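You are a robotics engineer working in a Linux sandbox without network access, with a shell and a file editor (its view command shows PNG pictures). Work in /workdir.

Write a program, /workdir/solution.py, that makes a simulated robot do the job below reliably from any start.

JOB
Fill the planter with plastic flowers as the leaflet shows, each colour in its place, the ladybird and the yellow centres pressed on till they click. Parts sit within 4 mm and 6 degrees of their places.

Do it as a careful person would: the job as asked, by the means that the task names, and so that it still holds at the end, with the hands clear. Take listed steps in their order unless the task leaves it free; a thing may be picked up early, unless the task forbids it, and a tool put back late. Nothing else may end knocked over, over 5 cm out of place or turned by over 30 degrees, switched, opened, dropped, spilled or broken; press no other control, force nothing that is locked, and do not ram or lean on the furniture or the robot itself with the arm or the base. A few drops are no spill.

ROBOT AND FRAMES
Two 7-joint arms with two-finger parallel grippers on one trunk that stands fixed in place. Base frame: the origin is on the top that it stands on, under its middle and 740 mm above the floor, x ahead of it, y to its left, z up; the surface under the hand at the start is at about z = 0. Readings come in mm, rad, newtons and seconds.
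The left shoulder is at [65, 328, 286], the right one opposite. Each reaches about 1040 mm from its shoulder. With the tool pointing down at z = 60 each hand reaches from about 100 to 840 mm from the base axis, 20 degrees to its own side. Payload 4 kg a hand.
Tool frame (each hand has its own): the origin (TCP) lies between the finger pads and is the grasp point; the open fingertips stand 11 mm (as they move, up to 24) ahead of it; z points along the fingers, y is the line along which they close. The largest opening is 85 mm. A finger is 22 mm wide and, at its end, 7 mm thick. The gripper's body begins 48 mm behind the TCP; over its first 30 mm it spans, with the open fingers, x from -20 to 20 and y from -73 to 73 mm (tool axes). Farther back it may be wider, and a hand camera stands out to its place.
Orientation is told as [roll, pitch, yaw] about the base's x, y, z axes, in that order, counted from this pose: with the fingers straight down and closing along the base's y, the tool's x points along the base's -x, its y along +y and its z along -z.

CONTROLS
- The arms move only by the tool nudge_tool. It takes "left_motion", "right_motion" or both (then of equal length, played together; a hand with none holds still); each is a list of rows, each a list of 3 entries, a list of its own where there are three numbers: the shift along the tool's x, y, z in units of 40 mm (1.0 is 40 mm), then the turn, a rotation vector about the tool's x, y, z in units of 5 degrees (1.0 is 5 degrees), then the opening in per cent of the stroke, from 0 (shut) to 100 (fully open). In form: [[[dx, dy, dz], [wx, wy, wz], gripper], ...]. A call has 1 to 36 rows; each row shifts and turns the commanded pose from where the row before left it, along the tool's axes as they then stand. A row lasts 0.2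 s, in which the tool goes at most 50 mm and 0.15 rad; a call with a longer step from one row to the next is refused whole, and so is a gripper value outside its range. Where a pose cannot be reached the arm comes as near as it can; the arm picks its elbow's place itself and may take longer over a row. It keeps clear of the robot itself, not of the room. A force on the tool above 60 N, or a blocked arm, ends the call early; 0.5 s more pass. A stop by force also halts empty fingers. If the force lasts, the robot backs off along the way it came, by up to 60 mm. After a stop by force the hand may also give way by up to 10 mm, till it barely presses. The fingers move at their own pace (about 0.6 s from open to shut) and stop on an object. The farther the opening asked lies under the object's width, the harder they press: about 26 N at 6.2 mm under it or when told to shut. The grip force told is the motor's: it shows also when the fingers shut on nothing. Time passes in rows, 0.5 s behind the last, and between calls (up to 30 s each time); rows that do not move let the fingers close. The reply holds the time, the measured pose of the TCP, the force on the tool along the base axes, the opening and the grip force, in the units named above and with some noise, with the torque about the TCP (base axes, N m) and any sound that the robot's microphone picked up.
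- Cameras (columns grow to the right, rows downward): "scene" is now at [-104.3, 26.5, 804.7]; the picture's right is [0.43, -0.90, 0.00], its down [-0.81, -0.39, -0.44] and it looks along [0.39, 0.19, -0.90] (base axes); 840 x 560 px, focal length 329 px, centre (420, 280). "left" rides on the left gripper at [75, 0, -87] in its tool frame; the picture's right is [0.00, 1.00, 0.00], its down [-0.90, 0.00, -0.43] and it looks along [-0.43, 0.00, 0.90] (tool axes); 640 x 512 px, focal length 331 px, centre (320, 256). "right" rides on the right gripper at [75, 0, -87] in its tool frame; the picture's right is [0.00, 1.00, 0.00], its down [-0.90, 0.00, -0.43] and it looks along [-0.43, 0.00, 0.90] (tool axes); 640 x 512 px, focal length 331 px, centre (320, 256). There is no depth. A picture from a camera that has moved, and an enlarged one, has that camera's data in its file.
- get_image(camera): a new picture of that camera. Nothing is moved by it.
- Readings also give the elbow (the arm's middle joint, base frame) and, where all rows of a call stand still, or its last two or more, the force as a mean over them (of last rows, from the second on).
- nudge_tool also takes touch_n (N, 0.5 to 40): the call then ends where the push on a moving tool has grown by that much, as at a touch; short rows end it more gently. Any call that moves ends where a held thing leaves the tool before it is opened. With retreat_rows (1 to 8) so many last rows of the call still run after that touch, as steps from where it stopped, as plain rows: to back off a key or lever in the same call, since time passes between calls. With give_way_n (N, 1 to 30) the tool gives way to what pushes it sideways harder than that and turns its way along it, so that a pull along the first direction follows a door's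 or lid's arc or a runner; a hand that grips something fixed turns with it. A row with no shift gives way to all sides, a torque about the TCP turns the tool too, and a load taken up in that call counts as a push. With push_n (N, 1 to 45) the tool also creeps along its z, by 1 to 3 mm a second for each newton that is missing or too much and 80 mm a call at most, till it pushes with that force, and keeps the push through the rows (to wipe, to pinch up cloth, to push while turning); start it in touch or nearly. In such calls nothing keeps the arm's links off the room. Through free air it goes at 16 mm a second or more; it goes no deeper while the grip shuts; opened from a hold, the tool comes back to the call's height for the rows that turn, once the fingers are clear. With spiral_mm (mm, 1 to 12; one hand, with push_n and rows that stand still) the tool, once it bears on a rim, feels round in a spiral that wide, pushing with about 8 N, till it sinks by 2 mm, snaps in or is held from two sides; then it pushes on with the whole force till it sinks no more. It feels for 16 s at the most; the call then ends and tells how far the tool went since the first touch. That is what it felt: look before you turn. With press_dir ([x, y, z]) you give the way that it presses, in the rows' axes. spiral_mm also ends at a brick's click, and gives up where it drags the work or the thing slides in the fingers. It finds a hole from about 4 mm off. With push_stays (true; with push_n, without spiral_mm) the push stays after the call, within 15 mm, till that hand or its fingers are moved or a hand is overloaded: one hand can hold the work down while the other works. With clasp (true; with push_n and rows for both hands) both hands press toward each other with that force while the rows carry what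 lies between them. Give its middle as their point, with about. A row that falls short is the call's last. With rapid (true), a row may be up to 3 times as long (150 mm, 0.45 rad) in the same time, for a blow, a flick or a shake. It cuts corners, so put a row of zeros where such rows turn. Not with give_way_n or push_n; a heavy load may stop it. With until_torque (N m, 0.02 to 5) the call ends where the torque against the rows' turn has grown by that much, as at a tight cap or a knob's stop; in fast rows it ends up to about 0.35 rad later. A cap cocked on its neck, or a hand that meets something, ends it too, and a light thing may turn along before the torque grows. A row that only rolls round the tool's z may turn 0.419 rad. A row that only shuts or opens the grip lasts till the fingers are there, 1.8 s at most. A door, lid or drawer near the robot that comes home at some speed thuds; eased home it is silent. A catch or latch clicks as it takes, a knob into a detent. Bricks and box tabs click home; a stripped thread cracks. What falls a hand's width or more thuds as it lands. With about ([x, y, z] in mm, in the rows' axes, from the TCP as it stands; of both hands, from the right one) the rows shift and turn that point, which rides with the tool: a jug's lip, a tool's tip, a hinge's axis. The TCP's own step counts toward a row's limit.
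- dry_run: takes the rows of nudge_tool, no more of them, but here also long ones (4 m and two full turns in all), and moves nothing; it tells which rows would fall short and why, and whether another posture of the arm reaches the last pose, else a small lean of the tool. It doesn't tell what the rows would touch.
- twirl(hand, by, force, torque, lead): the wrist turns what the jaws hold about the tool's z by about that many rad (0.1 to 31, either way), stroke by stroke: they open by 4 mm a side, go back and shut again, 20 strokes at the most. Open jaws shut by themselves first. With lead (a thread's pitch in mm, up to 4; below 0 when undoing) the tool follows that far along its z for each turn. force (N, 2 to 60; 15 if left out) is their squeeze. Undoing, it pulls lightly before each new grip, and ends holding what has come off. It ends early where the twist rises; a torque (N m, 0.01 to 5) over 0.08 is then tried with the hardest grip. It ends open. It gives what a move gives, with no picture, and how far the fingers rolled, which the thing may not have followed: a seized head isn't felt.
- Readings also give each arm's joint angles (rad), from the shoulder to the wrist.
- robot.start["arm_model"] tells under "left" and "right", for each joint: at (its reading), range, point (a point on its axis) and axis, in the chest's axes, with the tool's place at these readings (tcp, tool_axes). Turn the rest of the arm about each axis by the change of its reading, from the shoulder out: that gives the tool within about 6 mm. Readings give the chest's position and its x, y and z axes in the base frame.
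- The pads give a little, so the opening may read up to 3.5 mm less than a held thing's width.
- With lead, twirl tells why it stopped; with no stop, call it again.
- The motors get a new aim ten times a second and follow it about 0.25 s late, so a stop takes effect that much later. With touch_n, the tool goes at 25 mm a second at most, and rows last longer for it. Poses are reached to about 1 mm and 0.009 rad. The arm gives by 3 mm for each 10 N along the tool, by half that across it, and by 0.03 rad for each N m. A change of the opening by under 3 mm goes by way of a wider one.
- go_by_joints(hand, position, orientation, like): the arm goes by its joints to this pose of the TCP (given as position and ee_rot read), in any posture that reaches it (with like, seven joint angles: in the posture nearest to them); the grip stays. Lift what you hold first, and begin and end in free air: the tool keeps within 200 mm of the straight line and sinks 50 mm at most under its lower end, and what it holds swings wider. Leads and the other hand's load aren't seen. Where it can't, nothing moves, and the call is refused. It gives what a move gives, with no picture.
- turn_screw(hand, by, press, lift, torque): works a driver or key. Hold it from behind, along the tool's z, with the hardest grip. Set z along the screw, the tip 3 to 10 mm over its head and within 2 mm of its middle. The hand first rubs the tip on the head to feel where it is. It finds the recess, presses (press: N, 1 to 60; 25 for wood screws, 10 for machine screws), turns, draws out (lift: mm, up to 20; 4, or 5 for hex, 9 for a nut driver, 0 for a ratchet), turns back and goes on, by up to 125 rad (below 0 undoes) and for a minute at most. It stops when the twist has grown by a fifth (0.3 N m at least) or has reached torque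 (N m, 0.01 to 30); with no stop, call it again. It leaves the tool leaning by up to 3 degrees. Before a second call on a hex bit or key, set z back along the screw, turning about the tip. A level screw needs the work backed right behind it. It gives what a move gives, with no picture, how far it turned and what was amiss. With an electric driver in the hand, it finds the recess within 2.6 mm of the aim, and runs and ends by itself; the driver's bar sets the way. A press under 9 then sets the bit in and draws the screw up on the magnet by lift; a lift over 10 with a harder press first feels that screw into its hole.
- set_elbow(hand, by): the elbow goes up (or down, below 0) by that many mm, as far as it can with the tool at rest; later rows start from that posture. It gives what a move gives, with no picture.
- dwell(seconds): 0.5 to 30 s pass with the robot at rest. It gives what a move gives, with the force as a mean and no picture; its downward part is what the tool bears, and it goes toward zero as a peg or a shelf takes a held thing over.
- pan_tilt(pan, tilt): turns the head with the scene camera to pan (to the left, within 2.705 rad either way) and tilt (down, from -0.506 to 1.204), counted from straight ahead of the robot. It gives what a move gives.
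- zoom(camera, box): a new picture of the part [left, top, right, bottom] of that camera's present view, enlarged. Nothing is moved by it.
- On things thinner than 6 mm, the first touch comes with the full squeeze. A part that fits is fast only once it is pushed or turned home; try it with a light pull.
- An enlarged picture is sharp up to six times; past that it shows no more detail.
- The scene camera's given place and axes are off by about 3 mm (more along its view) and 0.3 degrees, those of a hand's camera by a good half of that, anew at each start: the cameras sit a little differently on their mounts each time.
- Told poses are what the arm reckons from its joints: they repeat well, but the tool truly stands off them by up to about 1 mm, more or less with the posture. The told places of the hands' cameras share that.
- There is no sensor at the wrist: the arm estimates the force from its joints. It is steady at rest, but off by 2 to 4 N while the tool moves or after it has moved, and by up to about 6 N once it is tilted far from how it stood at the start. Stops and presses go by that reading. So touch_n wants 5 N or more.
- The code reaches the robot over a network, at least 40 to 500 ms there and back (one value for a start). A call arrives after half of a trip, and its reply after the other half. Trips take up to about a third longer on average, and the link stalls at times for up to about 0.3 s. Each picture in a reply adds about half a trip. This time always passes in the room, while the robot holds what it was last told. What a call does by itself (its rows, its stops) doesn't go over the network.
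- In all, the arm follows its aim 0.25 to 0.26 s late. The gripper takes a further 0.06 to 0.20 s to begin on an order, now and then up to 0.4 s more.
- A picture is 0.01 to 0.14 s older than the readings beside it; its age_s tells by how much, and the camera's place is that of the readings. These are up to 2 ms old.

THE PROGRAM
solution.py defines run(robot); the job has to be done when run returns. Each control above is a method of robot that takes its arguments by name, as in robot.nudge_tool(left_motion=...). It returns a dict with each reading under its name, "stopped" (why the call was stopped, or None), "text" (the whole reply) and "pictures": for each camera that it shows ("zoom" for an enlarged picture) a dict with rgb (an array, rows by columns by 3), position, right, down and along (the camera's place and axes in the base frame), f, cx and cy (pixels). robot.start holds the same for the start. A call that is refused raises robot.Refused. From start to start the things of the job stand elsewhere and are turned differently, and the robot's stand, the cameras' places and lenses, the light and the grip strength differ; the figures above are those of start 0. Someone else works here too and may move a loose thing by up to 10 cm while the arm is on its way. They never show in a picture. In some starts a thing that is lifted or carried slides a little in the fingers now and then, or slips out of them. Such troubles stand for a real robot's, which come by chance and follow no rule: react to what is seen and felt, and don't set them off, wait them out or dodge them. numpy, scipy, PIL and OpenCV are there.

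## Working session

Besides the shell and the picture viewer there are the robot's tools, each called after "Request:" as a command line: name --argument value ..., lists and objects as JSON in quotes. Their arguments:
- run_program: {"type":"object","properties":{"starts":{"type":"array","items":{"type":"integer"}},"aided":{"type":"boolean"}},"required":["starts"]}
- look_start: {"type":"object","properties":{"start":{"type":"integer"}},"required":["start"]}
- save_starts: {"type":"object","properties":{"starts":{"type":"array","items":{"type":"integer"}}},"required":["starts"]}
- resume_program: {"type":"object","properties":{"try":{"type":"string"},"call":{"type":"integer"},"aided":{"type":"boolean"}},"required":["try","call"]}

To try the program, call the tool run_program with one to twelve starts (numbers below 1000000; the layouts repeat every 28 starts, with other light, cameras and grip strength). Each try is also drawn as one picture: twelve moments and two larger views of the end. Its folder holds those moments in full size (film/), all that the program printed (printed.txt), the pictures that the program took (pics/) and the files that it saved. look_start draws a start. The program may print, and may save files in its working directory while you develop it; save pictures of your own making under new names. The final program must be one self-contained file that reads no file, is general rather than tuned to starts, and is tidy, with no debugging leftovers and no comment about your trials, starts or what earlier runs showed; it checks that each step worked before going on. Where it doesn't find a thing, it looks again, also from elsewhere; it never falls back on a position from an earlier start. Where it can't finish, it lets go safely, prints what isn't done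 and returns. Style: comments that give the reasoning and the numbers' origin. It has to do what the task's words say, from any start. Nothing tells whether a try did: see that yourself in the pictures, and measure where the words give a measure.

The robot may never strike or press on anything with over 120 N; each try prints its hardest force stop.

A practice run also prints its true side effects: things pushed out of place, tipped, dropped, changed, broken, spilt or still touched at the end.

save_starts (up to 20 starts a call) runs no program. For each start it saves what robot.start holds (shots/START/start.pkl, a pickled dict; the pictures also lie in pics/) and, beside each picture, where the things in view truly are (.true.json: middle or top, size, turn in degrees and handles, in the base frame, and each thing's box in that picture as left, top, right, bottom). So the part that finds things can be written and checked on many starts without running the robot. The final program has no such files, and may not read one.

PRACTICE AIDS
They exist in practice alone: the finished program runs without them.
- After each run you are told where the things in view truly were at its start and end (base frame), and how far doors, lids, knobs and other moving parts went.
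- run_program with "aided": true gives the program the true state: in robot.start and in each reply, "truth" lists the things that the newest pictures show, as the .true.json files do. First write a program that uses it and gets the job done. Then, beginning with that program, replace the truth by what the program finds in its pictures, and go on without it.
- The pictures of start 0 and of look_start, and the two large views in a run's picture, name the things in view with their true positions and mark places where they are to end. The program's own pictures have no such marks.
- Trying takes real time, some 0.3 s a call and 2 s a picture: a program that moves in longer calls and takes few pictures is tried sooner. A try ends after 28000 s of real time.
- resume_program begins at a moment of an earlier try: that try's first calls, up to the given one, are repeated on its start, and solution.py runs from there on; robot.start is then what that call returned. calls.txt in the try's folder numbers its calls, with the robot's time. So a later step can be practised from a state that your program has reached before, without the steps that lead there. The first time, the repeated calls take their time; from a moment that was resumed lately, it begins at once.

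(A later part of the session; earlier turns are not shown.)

```bash
cd /workdir && cat src/h_scout.py
```

```text
# ---------------------------------------------------------------- looking about

KIT_SPREAD = 750.0  # a kit is laid out within about 600 mm, and a part may be moved by 100


class Scout:
    """Keeps what is known of the table up to date."""

    def __init__(self, robot, pilot):
        self.robot, self.pilot, self.table = robot, pilot, pilot.table
        self.scene = Camera(robot, "scene")
        self.ahead = 0.7 * robot.start["head pan, tilt"][0]  # the head begins facing the work
        self.doubted = []  # places where a part seemed to be, but was not when seen from close by
        self.lost = {}  # for each sort and colour of which a part went astray, where that was
        self.searches = 0

    def look(self, camera, points=None, margin=0.0):
        view = camera.whole() if points is None else camera.enlarged(points, margin)
        view.balance(self.table.bare)
        return view

    def glance(self, pan, tilt):
        self.robot.pan_tilt(pan=pan, tilt=tilt)
        return self.look(self.scene)

    def overviews(self):
        """Pictures of the scene camera in several directions, with the arms out of the way."""
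        for arm in self.pilot.arms:
            self.pilot.park(arm)
        for pan, tilt in [(0, 1.1), (0.5, 1.0), (-0.5, 1.0), (0, 0.8)]:
            yield self.glance(self.ahead + pan, tilt)

    def vantages(self, last_seen=None):
        """Cameras and their pictures for a search. After the scene camera, the hands look down
        from all over the table, first where the thing was last seen or most has been hidden."""
        table = self.table
        for whole in self.overviews():
            yield self.scene, whole
        places = table.places(15)
        likely = 1.1 - pick(table.bare_mask(whole), whole.project(places))
        kit = 300 * heading(self.ahead)
        if table.leaflet is not None:  # the kit is laid out in front of its leaflet
            x, y, _ = carry(inverse(table.leaflet), places).T
            likely *= (x < -40) | (np.abs(y - LEAFLET_MIDDLE) > 215)
            kit = carry(table.leaflet, [-320, LEAFLET_MIDDLE, 0])
        areas = [(kit, 450)] + [(last_seen, 200)] * (last_seen is not None)
        likely *= sum(np.exp(-np.sum((places - middle) ** 2, axis=1) / spread ** 2) / spread ** 2
                      for middle, spread in areas)
        # Each search looks from other angles than the one before.
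        aside, twist = [(0.0, 0.0), (0.17, 2.0), (-0.17, -2.0)][self.searches % 3]
        self.searches += 1
        lookouts = [(arm, arm.from_polar(azimuth + aside, radius, 340.0, twist, 0.0))
                    for arm in self.pilot.arms for azimuth in np.arange(-2.0, 2.1, 0.5)
                    for radius in (260.0, 420.0, 580.0)]
        lookouts = [(arm, tool, np.hypot(*(places - tool[:3, 3])[:, :2].T) < 170)
                    for arm, tool in lookouts
                    if tool[1, 3] * arm.shoulder[1] > 0 and norm(tool[:2, 3]) > 200]
        for _ in range(14):
            arm, tool, covered = lookouts.pop(np.argmax([likely[c].sum() for _, _, c in lookouts]))
            log('lookout', arm.name, tool[:3, 3])  #DBG
            try:
                self.pilot.travel(arm, tool, descend=False)
            except Setback:
                continue
            likely[covered] *= 0.25
            arm.set_opening(STROKE)
            yield arm, self.look(arm)

    def map_table(self):
        """Sees where the table ends at the walls, and what stands on it."""
        views = [self.glance(self.ahead, 1.1), self.glance(-1.1, 0.85)]
        self.table.find_edges(views)
        for view in views:
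            self.table.carve(view)
        log('corner', self.table.low, self.table.high)  #DBG

    def survey(self):
        """Finds the planter, the leaflet and the loose parts."""
        table, planter = self.table, None
        for camera, whole in self.vantages():
            table.carve(whole)
            for guess in planter_guesses(whole):
                if planter is None and table.holds(guess[:3, 3]):
                    close = self.look(camera, carry(guess, PLANTER[0]), 40)
                    planter = planter_by_holes(close, guess)
            # The leaflet is sought where something small and blue is printed or lies.
            prints = [whole.on_level(pixels.mean(axis=0), DOT_HEIGHT)
                      for pixels in blobs(planter_blue(whole), 40)]
            prints = [place for place in prints if table.holds(place)]
            while prints and table.leaflet is None:
                place = min(prints, key=lambda p: norm(p - 620 * heading(self.ahead)))
                prints = [other for other in prints if norm(other - place) > 70]
                reading = read_leaflet(self.look(camera, place, 150))
                if reading:
                    table.leaflet, table.seats = reading[0], seats_in_order(reading[1])
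            if planter is not None and table.leaflet is not None:
                table.planter = planter
                self.scan(camera, whole)
                if camera is not self.scene or not any(self.missing(stem, "green") for stem in STEMS):
                    return
        raise Setback("the planter or its leaflet is nowhere to be seen")

    def missing(self, kind, colour):
        """Whether more seats wait for such a part than parts are known."""
        wanted = [seat for seat in self.table.seats if not seat.filled]
        count = Counter((seat.kind, seat.colour) for seat in wanted)
        count.subtract((part.kind, part.colour) for part in self.table.parts)
        return count[kind, colour] > 0

    def believable(self, place):
        return (self.table.holds(place) and norm(place - self.table.planter[:3, 3]) < KIT_SPREAD
                and sum(norm((other - place)[:2]) < 15 for other in self.doubted) < 2)

    def hide_known(self, view, but=()):
        """Blanks out the parts that are accounted for."""
        for pieces, pose in self.table.bodies(but):
            if pieces is not RACK and pieces is not PLANTER:
                floor = [-np.inf, -np.inf, self.table.floor(pose[:3, 3])]  # a stem's foot is sunk
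                pieces = [np.maximum(carry(pose, piece), floor) for piece in pieces]
                view.hidden = view.hidden | view.cover(pieces, grow=4)
        return view

    def scan(self, camera, whole):
        """Adds the missing parts that this picture shows, and maps what else is in it."""
        table, hidden = self.table, whole.hidden
        whole.hidden = hidden | whole.cover(LEAFLET, table.leaflet)
        if any(self.missing(kind, "green") for kind in STEMS):
            self.scan_for_stems(camera, self.hide_known(whole))
        for sort in dict.fromkeys((seat.kind, seat.colour) for seat in table.seats):
            if self.missing(*sort) and sort in self.lost:
                self.scan_for_lost(camera, self.hide_known(whole), *sort)
            if self.missing(*sort) and sort[0] not in STEMS:
                self.scan_for_upright(camera, self.hide_known(whole), *sort)
        whole.hidden = hidden
        table.carve(whole)

    def scan_for_stems(self, camera, whole):
        for place in filter(self.believable, standing_stems(whole)):
            close = self.look(camera, [place + UP * 30, place + UP * TALL.height], 22)
            kind, pose, trust = spot_stem(close, place)
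            log_fit('scan', close, kind, pose, trust)  #DBG
            if trust > SURE_STEM and close.frames(kind.pieces[1:], pose):
                self.table.enter(Part(kind, "green", pose))

    def scan_for_upright(self, camera, whole, kind, colour):
        table = self.table
        for place in self.patches(whole, colour, 0.6 * min(kind.radius, 15), 2 * kind.radius + 20):
            if not table.floor(place) and all(norm(p.middle() - place) > 15 for p in table.parts):
                close = self.look(camera, place, kind.radius + 20)
                pose, trust = spot(close, kind, colour, upright(place * [1, 1, 0]), 12)
                log_fit('scan ' + colour, close, kind, pose, trust)  #DBG
                if trust > kind.trust and close.frames(kind.pieces, pose):
                    table.enter(Part(kind, colour, pose, fallen=(kind, colour) in self.lost))

    def scan_for_lost(self, camera, whole, kind, colour):
        places = self.patches(whole, kind.tint(colour), 20 if colour == "white" else 4,
                              2.6 * kind.size + 20)
        for place in sorted(places, key=lambda p: norm(p - self.lost[kind, colour]))[:4]:
            close = self.hide_known(self.look(camera, place, 1.6 * kind.size + 15))
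            pose, trust = spot_fallen([close], kind, colour, place, self.table.floor)
            log_fit('scan lost', close, kind, pose, trust)  #DBG
            if trust > kind.trust and close.frames(kind.pieces, pose):
                return self.table.enter(Part(kind, colour, pose, fallen=True))

    def patches(self, view, colour, narrowest, longest):
        """The middles of patches of a colour and size on the table or on the kit."""
        mask = cv2.morphologyEx(view.colour(colour), cv2.MORPH_OPEN, disc(1))
        for pixels in blobs(cv2.morphologyEx(mask, cv2.MORPH_CLOSE, disc(1)), 8):
            points = view.on_level(pixels, PLANTER_TOP + 7.0)
            if not self.table.floor(points.mean(axis=0)):
                points = view.on_level(pixels, 7.0)
            middle, sides, _ = cv2.minAreaRect(points[:, :2].astype(np.float32))
            place = np.array([*middle, points[0, 2]])
            if min(sides) > narrowest and max(sides) < longest and self.believable(place):
                yield place

    def known(self, seat):
        parts = [part for part in self.table.parts
                 if part.kind is seat.kind and part.colour == seat.colour]
        return min(parts, default=None, key=lambda part: apart(part.pose, self.table.planter)
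                   + 1000 * (len(part.failed) + part.cornered // 4 - part.fallen))

    def find(self, seat):
        """A part for the seat. One that has gone astray is sought first, since it may lie in
        the way of what is still to be built."""
        sort = seat.kind, seat.colour
        vantages = self.vantages(self.lost.get(sort))
        while not self.known(seat) or (sort in self.lost and self.missing(*sort)):
            vantage = next(vantages, None)
            if vantage is None:
                self.doubted.clear()
                break
            self.scan(*vantage)
        if not self.known(seat):
            self.lost.setdefault(sort, self.table.planter[:3, 3])
            raise Setback("it is nowhere to be seen")
        return self.known(seat)

    def lose(self, part):
        self.lost[part.kind, part.colour] = part.middle()

    def forget(self, arm, part):
        """The part is not where it was thought to be: looks round for it from where the hand is."""
        self.table.parts.remove(part)
        self.doubted.append(part.middle())
        self.lose(part)
        self.scan(arm, self.look(arm))
        raise Setback("it is no longer where it was seen")

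    def sight(self, arm, part, span):
        """Measures an upright part again from where the hand is."""
        view = self.look(arm, carry(part.pose, part.kind.corners), span + 6)
        pose, trust = spot(view, part.kind, part.colour, part.pose, span)
        log_fit('sight', view, part.kind, pose, trust)  #DBG
        if part.kind in STEMS and trust < 0.9:
            other = TALL if part.kind is SHORT else SHORT
            if spot(view, other, "green", pose, span)[1] > max(trust + 0.1, SURE_STEM):
                part.kind = other
                raise Setback("the stem is of the other length")
        if trust < part.kind.trust:
            self.forget(arm, part)
        part.pose = pose

    def examine(self, arm, part):
        """Finds out how a fallen part lies, by looking at it from two sides."""
        kind, views = part.kind, []
        yaw = bearing(part.middle() - arm.shoulder) + math.pi
        if apart(part.pose, self.table.planter) < 200:  # across the row, the stems hide least
            across = heading(yaw_of(self.table.planter) + math.pi / 2)
        else:
            across = heading(yaw + math.pi / 2)
        for side in (-1, 1):
            self.pilot.hover(arm, part.middle(), yaw,
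                             45 * heading(yaw) + side * 70 * across + UP * (100 + kind.size))
            views.append(self.hide_known(self.look(arm, part.middle(), kind.size + 40), [part]))
        areas = [view.colour(kind.tint(part.colour)).mean() for view in views]
        views = [view for view, area in zip(views, areas) if area >= 0.3 * max(areas)]  # not hidden
        pose, trust = spot_fallen(views, kind, part.colour, part.middle(), self.table.floor)
        for view in views: log_fit('examine', view, kind, pose, trust)  #DBG
        if trust < part.kind.trust:
            self.forget(arm, part)
        part.pose = pose

    def match_planter(self, view):
        """Updates the planter's pose if the view shows it. Its glossy sides look like its top or
        like the table, so both outlines are tried. A part of an outline fits in many places, so
        it counts as moved only if it and its flowers fit clearly better elsewhere."""
        table, hidden = self.table, view.hidden
        planted = [seat for seat in table.seats if seat.filled]
        fits = []
        for moved, shape in itertools.product((False, True), (PLANTER_FACE, PLANTER)):
            guess = table.planter
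            if moved:
                guess, _ = locate(view, planter_blue(view), shape, guess, 115,
                                  np.arange(-12, 13) * 0.05, grain=6.0)
            for seat in planted:
                view.hidden = view.hidden | view.cover(seat.kind.pieces, guess @ seat.place, 4)
            pose, share = fit([view], shape, guess, [3, 3, 0, 0, 0, 0.05], reach=9.0, spacing=3.0,
                              slack=1.8)
            log_fit('planter', view, shape, pose, share)  #DBG
            view.hidden = hidden
            flowers = [filled_share(view, seat.kind.pieces, pose @ seat.place,
                                    seat.kind.tint(seat.colour)) for seat in planted]
            log('   flowers %.2f' % np.mean(flowers or 0))  #DBG
            fits.append((share + np.mean(flowers or 0) - 0.07 * moved, share, pose))
            if share > 0.93 and not moved:
                break
        _, share, pose = max(fits, key=lambda result: result[0])
        if share > TRUST:
            table.planter = pose
        return share > TRUST

    def track_planter(self, arm):
        """Follows the planter: it is light, and someone may have moved it."""
        view = self.look(arm)
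        if arm.part:
            view.hide(arm.part.kind.pieces, view.tool @ arm.grip)
        if not self.match_planter(view):
            found = any(self.match_planter(whole) for whole in self.overviews())
            raise Setback("the planter " + ("has been moved" if found else "is out of sight"))
        self.table.carve(view)

    def sight_holes(self, camera, holes, span):
        """An enlarged picture of these holes, and each that is found in it with its place."""
        guesses = carry(self.table.planter, holes)
        view = self.look(camera, guesses, span + 11)
        places = [spot_dark(view, HOLE, guess, span) for guess in guesses]
        return view, [(hole, place) for hole, place in zip(holes, places) if place is not None]

    def calibrate_hand(self, arm, retry):
        """Finds how the hand camera sits on its mount. The planter's holes are viewed from
        two heights and from opposite sides; only the true mount makes all views agree."""
        table = self.table
        ground = table.heights(margins=[20])[20]
        options = []
        for hole, yaw in itertools.product(HOLES, np.arange(0, math.pi, 0.26)):
            x, y, _ = carry(table.planter, hole)
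            tools = [pose_of([x, y, z], tool_axes(yaw_of(table.planter) + yaw + side))
                     for z, side in [(210, 0), (110, 0), (110, math.pi), (210, math.pi)]]
            if all(arm.reaches(tool) and intrusion(ground, carry(tool, hand_points(STROKE))) < -15
                   for tool in tools):
                options.append((abs(hole[0]) / 100 + abs(math.cos(yaw)), tools))
        if not options:
            return  # too far away to work on the planter; it can still fetch things
        sightings = []
        options.sort(key=lambda option: option[0])
        for tool in options[3 * retry % len(options)][1]:
            self.pilot.travel(arm, tool)
            self.track_planter(arm)
            holes = [hole for hole in HOLES if apart(table.planter @ upright(hole), tool) < 135]
            if len(holes) < 2:
                raise Setback("the planter has been moved")
            sightings.append(self.sight_holes(arm, holes, 9))
        # The tool truly leans by up to 0.6 degrees from what the joints tell.
        mount, planter, misfit = reconcile(sightings, table.planter,
                                           [2] * 3 + [0.0033] * 3 + [100, 100, 1] + [0.01] * 2)
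        log('calibrated', arm.name, mount.round(4).tolist(), misfit)  #DBG
        if not all(holes for _, holes in sightings) or misfit > 0.35 + 0.1 * retry:
            raise Setback("the views of the planter do not agree")
        arm.mount, arm.calibrated, table.planter = mount, True, planter

    def calibrate_scene(self):
        """Far out, the scene camera's error comes to 12 mm. So it is set right by the planter,
        whose place a hand camera has told, and the table is surveyed anew."""
        table = self.table
        for _ in self.overviews():
            view, holes = self.sight_holes(self.scene, HOLES, 16)
            mount, _, misfit = reconcile([(view, holes)], table.planter,
                                         [3, 3, 8] + [0.003] * 3 + [0] * 5)
            log('calibrated scene', mount.round(4).tolist(), len(holes), misfit)  #DBG
            if len(holes) >= 4 and misfit < 0.5:
                self.scene.mount = mount
                table.parts, table.rack, table.ceiling[:] = [], None, TALLEST
                self.map_table()
                return self.survey()
```

```bash
cd /workdir && cat src/i_plan.py
```

```text
# ---------------------------------------------------------------- choosing grips

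GAP = 9.0  # the fingers open this much wider than the part
PAD, FINGER = 11.0, 7.5  # half a finger's width, and its thickness
PALM = 26.0  # half the palm's width, plus a stem tip's radius and as much to spare
LET_GO = 22.0  # a stem stands 86 mm out of its collar, and the palm is 70 mm above a held one
CROWDING = {0: np.inf, 2: 12.0, 6: 4.0, 12: 1.0, 20: 0.0}  # cost of each clearance
DETOUR = 14.0  # cost of setting a part down on the way to its seat
HOPELESS = 250.0  # a cost that only repeated failures add up to
LEANS = np.radians([0, 5, -5, 10, -10, 15, -15, 20, -20, 26, -26, 34, -34, 40, -40])
# To right a fallen part the hand leans further, until its body or its camera nears the table.
STEEP_LEANS = np.radians([0, 15, -15, 30, -30, -40, 45, -48, 52, -55, 60, 67])

OVER_FLOWERS = 182.0  # a part at this height clears the finished flowers

# `way_out` is the level shift that takes the hand out from under the flowers, if it is there.
Hold = namedtuple("Hold", "arm tool width way_out", defaults=[np.zeros(3)])


def is_upright(pose):
    return tilt_of(pose) < 0.1


def grips_on(part, steep=False):
    """Tool poses and widths that grip the part as it lies, closing on a level line."""
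    kind, pose = part.kind, part.pose
    handles = [carry(pose, handle) for handle in kind.handles[:1 if is_upright(pose) else None]]
    if math.sin(tilt_of(pose)) < 0.1:
        yaws = [bearing(pose[:3, :3] @ heading(spin)) for spin in kind.spins]
    else:
        yaws = bearing(pose[:3, 2]) + np.array([0, math.pi])
    for points, yaw in itertools.product(handles, yaws):
        across = points @ heading(yaw + math.pi / 2)
        corner = sum(points[np.abs(across - end) < 0.3].mean(axis=0)
                     for end in (across.min(), across.max())) / 2
        spare, below = (2, 14) if is_upright(pose) else (1.2, 7)
        corner[2] = max(kind.bottom(pose) + spare, corner[2] - below)
        for lean in LEANS if is_upright(pose) and not steep else STEEP_LEANS:
            # The more a pad leans, the nearer its lowest corner comes to the part's middle.
            axes, side = tool_axes(yaw, lean), math.copysign(1, lean)
            offset = max(PAD * (1 - abs(lean) / (math.pi / 4)), -3)
            if kind is COLLAR and is_upright(pose) and abs(lean) > 0.2:
                # Held further up the pads' edge, it lets its stem pass the palm at less lean.
                passing = PALM + PAD + 1 - (TALL.height - STEM_STEP - 2) * abs(math.sin(lean))
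                offset = max(offset, passing / math.cos(lean))
            on_tool = [-side * PAD, 0, fingertips(np.ptp(across))]
            yield (pose_of(corner + side * offset * heading(yaw) - axes @ on_tool, axes),
                   np.ptp(across))


def touches_on(part):
    """Poses of the shut fingers from which they can slide the part. With each come the
    directions to go in, and whether the fingers are on top of the part."""
    for (tool, width), side in itertools.product(grips_on(part), (-1, 1)):
        way = side * tool[:3, 1]
        yield shifted(tool, -(width / 2 + FINGER + GAP / 2) * way), [bearing(way)], False
    middle = part.middle() * [1, 1, 0]
    corners = carry(part.pose, part.kind.corners) - middle
    for yaw, lean in itertools.product(np.arange(24) * math.pi / 12, LEANS[:9]):
        axes = tool_axes(yaw, lean)
        tool = pose_of(middle - fingertips(0) * axes[:, 2], axes)
        top = UP * corners[:, 2].max() + np.sign(lean) * PAD / 2 * axes[:, 0]
        yield shifted(tool, top), CLOCK, True
        tips = block((-PAD, PAD), (-FINGER, FINGER), (-12, 0)) @ axes.T
        low = UP * (corners[:, 2].min() + 2 - tips[:, 2].min())
        for angle in yaw + CLOCK[::3] if part.kind not in STEMS else []:
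            way = heading(angle)
            back = (tips @ way).max() - (corners @ way).min() + GAP / 2
            yield shifted(tool, low - back * way), [angle], False


def lean_of(tool):
    return math.pi - tilt_of(tool)


def reluctance(failed, arm, tool):
    """The cost of trying again much as in the holds that failed."""
    same_arm = [hold.tool for hold in failed if hold.arm is arm]
    return len(same_arm) ** 2 + misgiving(sum(turned_alike(pose, tool) for pose in same_arm))


class Planner:
    """Weighs the ways to bring a part to one seat, as the table is now."""

    def __init__(self, arms, table, seat, part):
        self.arms, self.table, self.seat, self.part = arms, table, seat, part
        self.maps = table.heights([part] + [other for other in table.seats
                                            if other.hole == seat.hole and seat.filled])
        self.seat_maps = table.heights([part] + [other for other in table.seats
                                                 if other.hole == seat.hole])
        self.weighed = {}

    @staticmethod
    def strain(arm, tool, width, maps, rise):
        """Cost of working at this pose; the arm must be able to go straight up from it."""
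        leeway = min(arm.leeway(shifted(tool, UP * z)) for z in (-3, rise))
        if leeway < 0:
            return np.inf
        room = clearance(maps, carry(tool, hand_points(round(width + GAP))))
        twist = arm.polar(tool)[3] / WRIST_TURN
        return (CROWDING[room] + max(3 - leeway / 3, 0) + 0.4 * twist ** 2 + 4 * twist ** 20
                + arm.dread(tool))

    def flowers(self):
        """Points all over the planted parts, and the map of heights without those parts."""
        table = self.table
        planted = [seat for seat in table.seats if seat.filled]
        pieces = [carry(table.planter @ seat.place, piece)
                  for seat in planted for piece in seat.kind.pieces]
        points = [piece * [1, 1, 0] + UP * z for piece in pieces
                  for z in np.arange(piece[:, 2].min(), piece[:, 2].max() + 2, 3)]
        return KDTree(np.vstack(points)), table.heights([self.part, *planted], [2])[2]

    def way_out(self, arm, tool, width):
        """The level shift by which the hand backs out from this pose under the flowers, where the
        map of heights shows no room. It is nil if the hand would touch one of them."""
        flowers, ground = self.flowers
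        hand = carry(tool, hand_points(round(width + GAP)))
        for shift in np.outer(range(0, 80, 4), heading(bearing(-tool[:3, 2]))):
            if (not arm.reaches(shifted(tool, shift)) or intrusion(ground, hand + shift) > 0
                    or flowers.query(hand + shift, distance_upper_bound=3)[0].min() < 3):
                break
            if intrusion(self.maps[12], hand + shift) < 0:
                return shift
        return np.zeros(3)

    def passes_stem(self, tool):
        """Whether the tip of the seat's stem stays short of the palm or beside it."""
        seat = self.seat
        tip = carry(inverse(tool) @ self.table.planter @ seat.place, UP * seat.depth)
        return seat.kind is not COLLAR or abs(tip[0]) > PALM - 1

    def seated_tool(self, grip, yaw):
        """The tool's pose with a part that is held so in its seat. If the stem would meet the
        palm, a collar is let go on it above its seat, and slides the rest of the way."""
        tool = self.table.planter @ self.seat.place @ upright([0, 0, 0], yaw) @ inverse(grip)
        return tool if self.passes_stem(tool) else shifted(tool, UP * LET_GO)

    def viewpoint(self, arm, grip, yaw):
        """The tool's pose from which the camera sees the seat's entry past the held part; None if
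        the arm has no room for that."""
        seat, planter, tool = self.seat, self.table.planter, self.seated_tool(grip, yaw)
        if seat.kind not in ON_STEMS:
            backs = (shifted(tool, UP * seat.depth - back * tool[:3, 2]) for back in (45, 35))
            return next(filter(arm.reaches, backs), None)
        # Rays that slope by less than 0.4 to the fingers pass any part. The best one crosses
        # the row a little off the vertical: no green lies behind the tip, and an error in
        # height hardly shows as a shift.
        tool = shifted(tool, UP * (OVER_FLOWERS - (tool @ grip)[2, 3]))
        rays = block([-0.26, -0.08, 0.1], [-0.25, 0, 0.25], [1]) @ tool[:3, :3].T
        rays /= -rays[:, 2:]
        along, across, _ = np.abs(rays @ planter[:3, :3]).T
        to_tip = carry(planter @ seat.place, UP * seat.depth) - (tool @ CAMERA_ON_TOOL)[:3, 3]
        for ray in rays[np.argsort(np.hypot(along, across - 0.3))]:
            there = shifted(tool, to_tip + ray * to_tip[2])
            if arm.reaches(there) and intrusion(self.maps[6], carry(there, hand_points(50))) < -12:
                return there
        return None

    def at_seat(self, arm, grip, width):
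        """The cost of seating a part that is held so, and its best turn about its axis."""
        seat, options = self.seat, []
        rise = OVER_FLOWERS - seat.place[2, 3] + 10
        for yaw in seat.kind.alike() if arm.calibrated or seat.attempts > 3 else []:
            tool = self.seated_tool(grip, yaw)
            early = (tool @ grip)[2, 3] - seat.place[2, 3]
            if lean_of(tool) < 0.82:
                # Seen along the row, the stems would hide one another.
                along = abs(tool[:3, 0] @ self.table.planter[:3, 0])
                cost = self.strain(arm, tool, width, self.seat_maps, rise - early) + early
                cost += 2 * along ** 4 + 12 * lean_of(tool) + reluctance(seat.failed, arm, tool)
                options.append((cost, yaw))
        best = np.inf, 0.0
        for cost, yaw in sorted(options):
            there = self.viewpoint(arm, grip, yaw) if cost < best[0] else None
            if there is not None:
                best = min(best, (cost + max(3 - arm.leeway(there) / 3, 0), yaw))
        return best

    def onward(self, hold, part):
        """The cost of what follows a grip: seating the part, or setting it down once more."""
        grip = inverse(hold.tool) @ part.pose
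        detour = DETOUR + 12 * (lean_of(grip) + 0.45 * (part.kind is COLLAR))
        if is_upright(part.pose):  # a detour that has not helped is not worth repeating
            detour += DETOUR * np.clip(self.seat.attempts - 1, 0, 3)
        else:
            detour += 20 + 20 * lean_of(grip)
            if part.kind not in STEMS:  # leaning the other way rights it by up to 0.9 rad more
                return detour + DETOUR * (lean_of(grip) - 0.9 > part.kind.tipping)
        key = (hold.arm, round(norm(grip[:3, 3]) / 5),
               *grip[:3, 0 if part.kind.folds else 2:3].round(2).ravel())
        if key not in self.weighed:
            self.weighed[key] = self.at_seat(hold.arm, grip, hold.width)[0]
        return min(self.weighed[key], detour)

    def best_hold(self, part):
        """The cheapest way to pick the part up, and its cost."""
        options = []
        sheltered = (part.kind in ON_STEMS and not self.seat.filled
                     and self.table.floor(part.middle()) == PLANTER_TOP)
        for arm, (tool, width) in itertools.product(self.arms, grips_on(part, sheltered)):
            if self.seat.filled and not self.passes_stem(tool):
                continue
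            way_out = self.way_out(arm, tool, width) if sheltered else np.zeros(3)
            cost = self.strain(arm, shifted(tool, way_out), width, self.maps, 70)
            cost += 4 * lean_of(tool) + 0.4 * norm(way_out)
            cost += 0.8 if arm.parked else 0.1 * abs(arm.polar(tool)[3] - arm.polar(arm.pose)[3])
            cost += reluctance(part.failed, arm, tool)
            options.append((cost, Hold(arm, tool, width, way_out)))
        best, least = None, np.inf
        for cost, hold in sorted(options, key=lambda option: option[0]):
            if cost < least and cost + self.onward(hold, part) < least:
                best, least = hold, cost + self.onward(hold, part)
        return best, least

    def best_shove(self, part):
        """How to free the part with the shut fingers, from beside it or else from on top of it.
        Returns the arm, the tool's first pose, the shift and whether the fingers are on top."""
        corners = carry(part.pose, part.kind.corners)
        corners[:, 2] = corners[:, 2].min() + 3
        shoves = {}  # the cheapest of each length and rough direction
        for arm, (tool, angles, on_top) in itertools.product(self.arms, touches_on(part)):
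            first = self.strain(arm, tool, -GAP, self.maps, 70) + 10 * (lean_of(tool) + on_top)
            for angle, length in itertools.product(angles, (30, 55) if first < np.inf else ()):
                shift, key = length * heading(angle), (length, round(2 * angle))
                cost = first + self.strain(arm, shifted(tool, shift), -GAP, self.maps, 70)
                if cost < shoves.get(key, [np.inf])[0] and all(
                        intrusion(self.maps[2], corners + shift * k) < 0 for k in (0.33, 0.67, 1)):
                    shoves[key] = cost, arm, tool, shift, on_top
        if not shoves:
            raise Setback("it lies where the fingers cannot get at it")

        def total(shove):
            cost, _, _, shift, _ = shove
            _, onward = self.best_hold(Part(part.kind, part.colour, shifted(part.pose, shift)))
            return cost + min(onward, HOPELESS) - norm(shift) / 40

        return min(shoves.values(), key=total)[1:]

    def free_places(self, arm):
        """Some bare places well ahead of the robot, near the planter and the hand."""
        table = self.table
        room = cv2.distanceTransform((self.maps[20] == 0).astype(np.uint8), cv2.DIST_L2, 5) * CELL
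        places = table.places(90)
        places = places[(pick(room, cells_of(places)) > 25) & (places[:, 0] > 170)]
        costs = (np.linalg.norm(places - table.planter[:3, 3], axis=1)
                 + 0.5 * np.linalg.norm(places - arm.pose[:3, 3], axis=1)
                 - 4 * np.minimum(pick(room, cells_of(places)), 60))
        chosen = []
        for place in places[np.argsort(costs)]:
            if all(norm(place - other) > 90 for other in chosen):
                chosen.append(place)
        return chosen[:10]

    def best_rest(self, arm):
        """Where and how to set down what the arm holds, so that it is easiest to go on from.
        Returns the tool's pose and the pose in which the part should come to rest."""
        kind, axis = arm.part.kind, arm.grip[:3, 2]
        righting = math.atan2(axis[0], -axis[2])  # the lean at which the part is upright
        hand, places = hand_points(round(arm.width + GAP)), self.free_places(arm)
        options = []
        for lean in [righting] if abs(righting) < 0.7 else STEEP_LEANS:
            tilt = abs(wrap(righting - lean))
            tool = pose_of([0, 0, 0], tool_axes(0, lean))
            held = tool @ arm.grip
            height = max(-kind.bottom(held), 2 - carry(tool, hand)[:, 2].min())
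            tool[:3, 3] = -kind.middle(held) * [1, 1, 0] + UP * height
            # It ends upright, on its side or, from 100 degrees on, on its rounded top.
            quarters = (tilt + 0.07 > kind.tipping) + (tilt > 1.75 and kind not in STEMS)
            settling = quarters * math.pi / 2 - tilt
            axes = turn(settling * heading(bearing(held[:3, 2]) + math.pi / 2)) @ held[:3, :3]
            drop = height + kind.bottom(held) + (kind.height / 2 + 40 * quarters) * abs(settling)
            for (rank, place), yaw in itertools.product(enumerate(places), CLOCK):
                there = upright(place, yaw)
                cost = self.strain(arm, there @ tool, arm.width, self.maps, 70)
                options.append((cost + 0.4 * rank + 0.3 * drop + 4 * tilt + 30 * quarters,
                                there @ tool, there @ kind.resting(axes, np.zeros(3))))
        best, least = None, np.inf
        for cost, tool, rest in sorted(options, key=lambda option: option[0])[:40]:
            if cost + 2 + 6 * (kind is COLLAR) < least:
                cost += min(self.best_hold(Part(kind, arm.part.colour, rest))[1], HOPELESS)
                if cost < least:
                    best, least = (tool, rest), cost
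        if best is None:
            raise Setback("there is nowhere to set it down")
        return best
```

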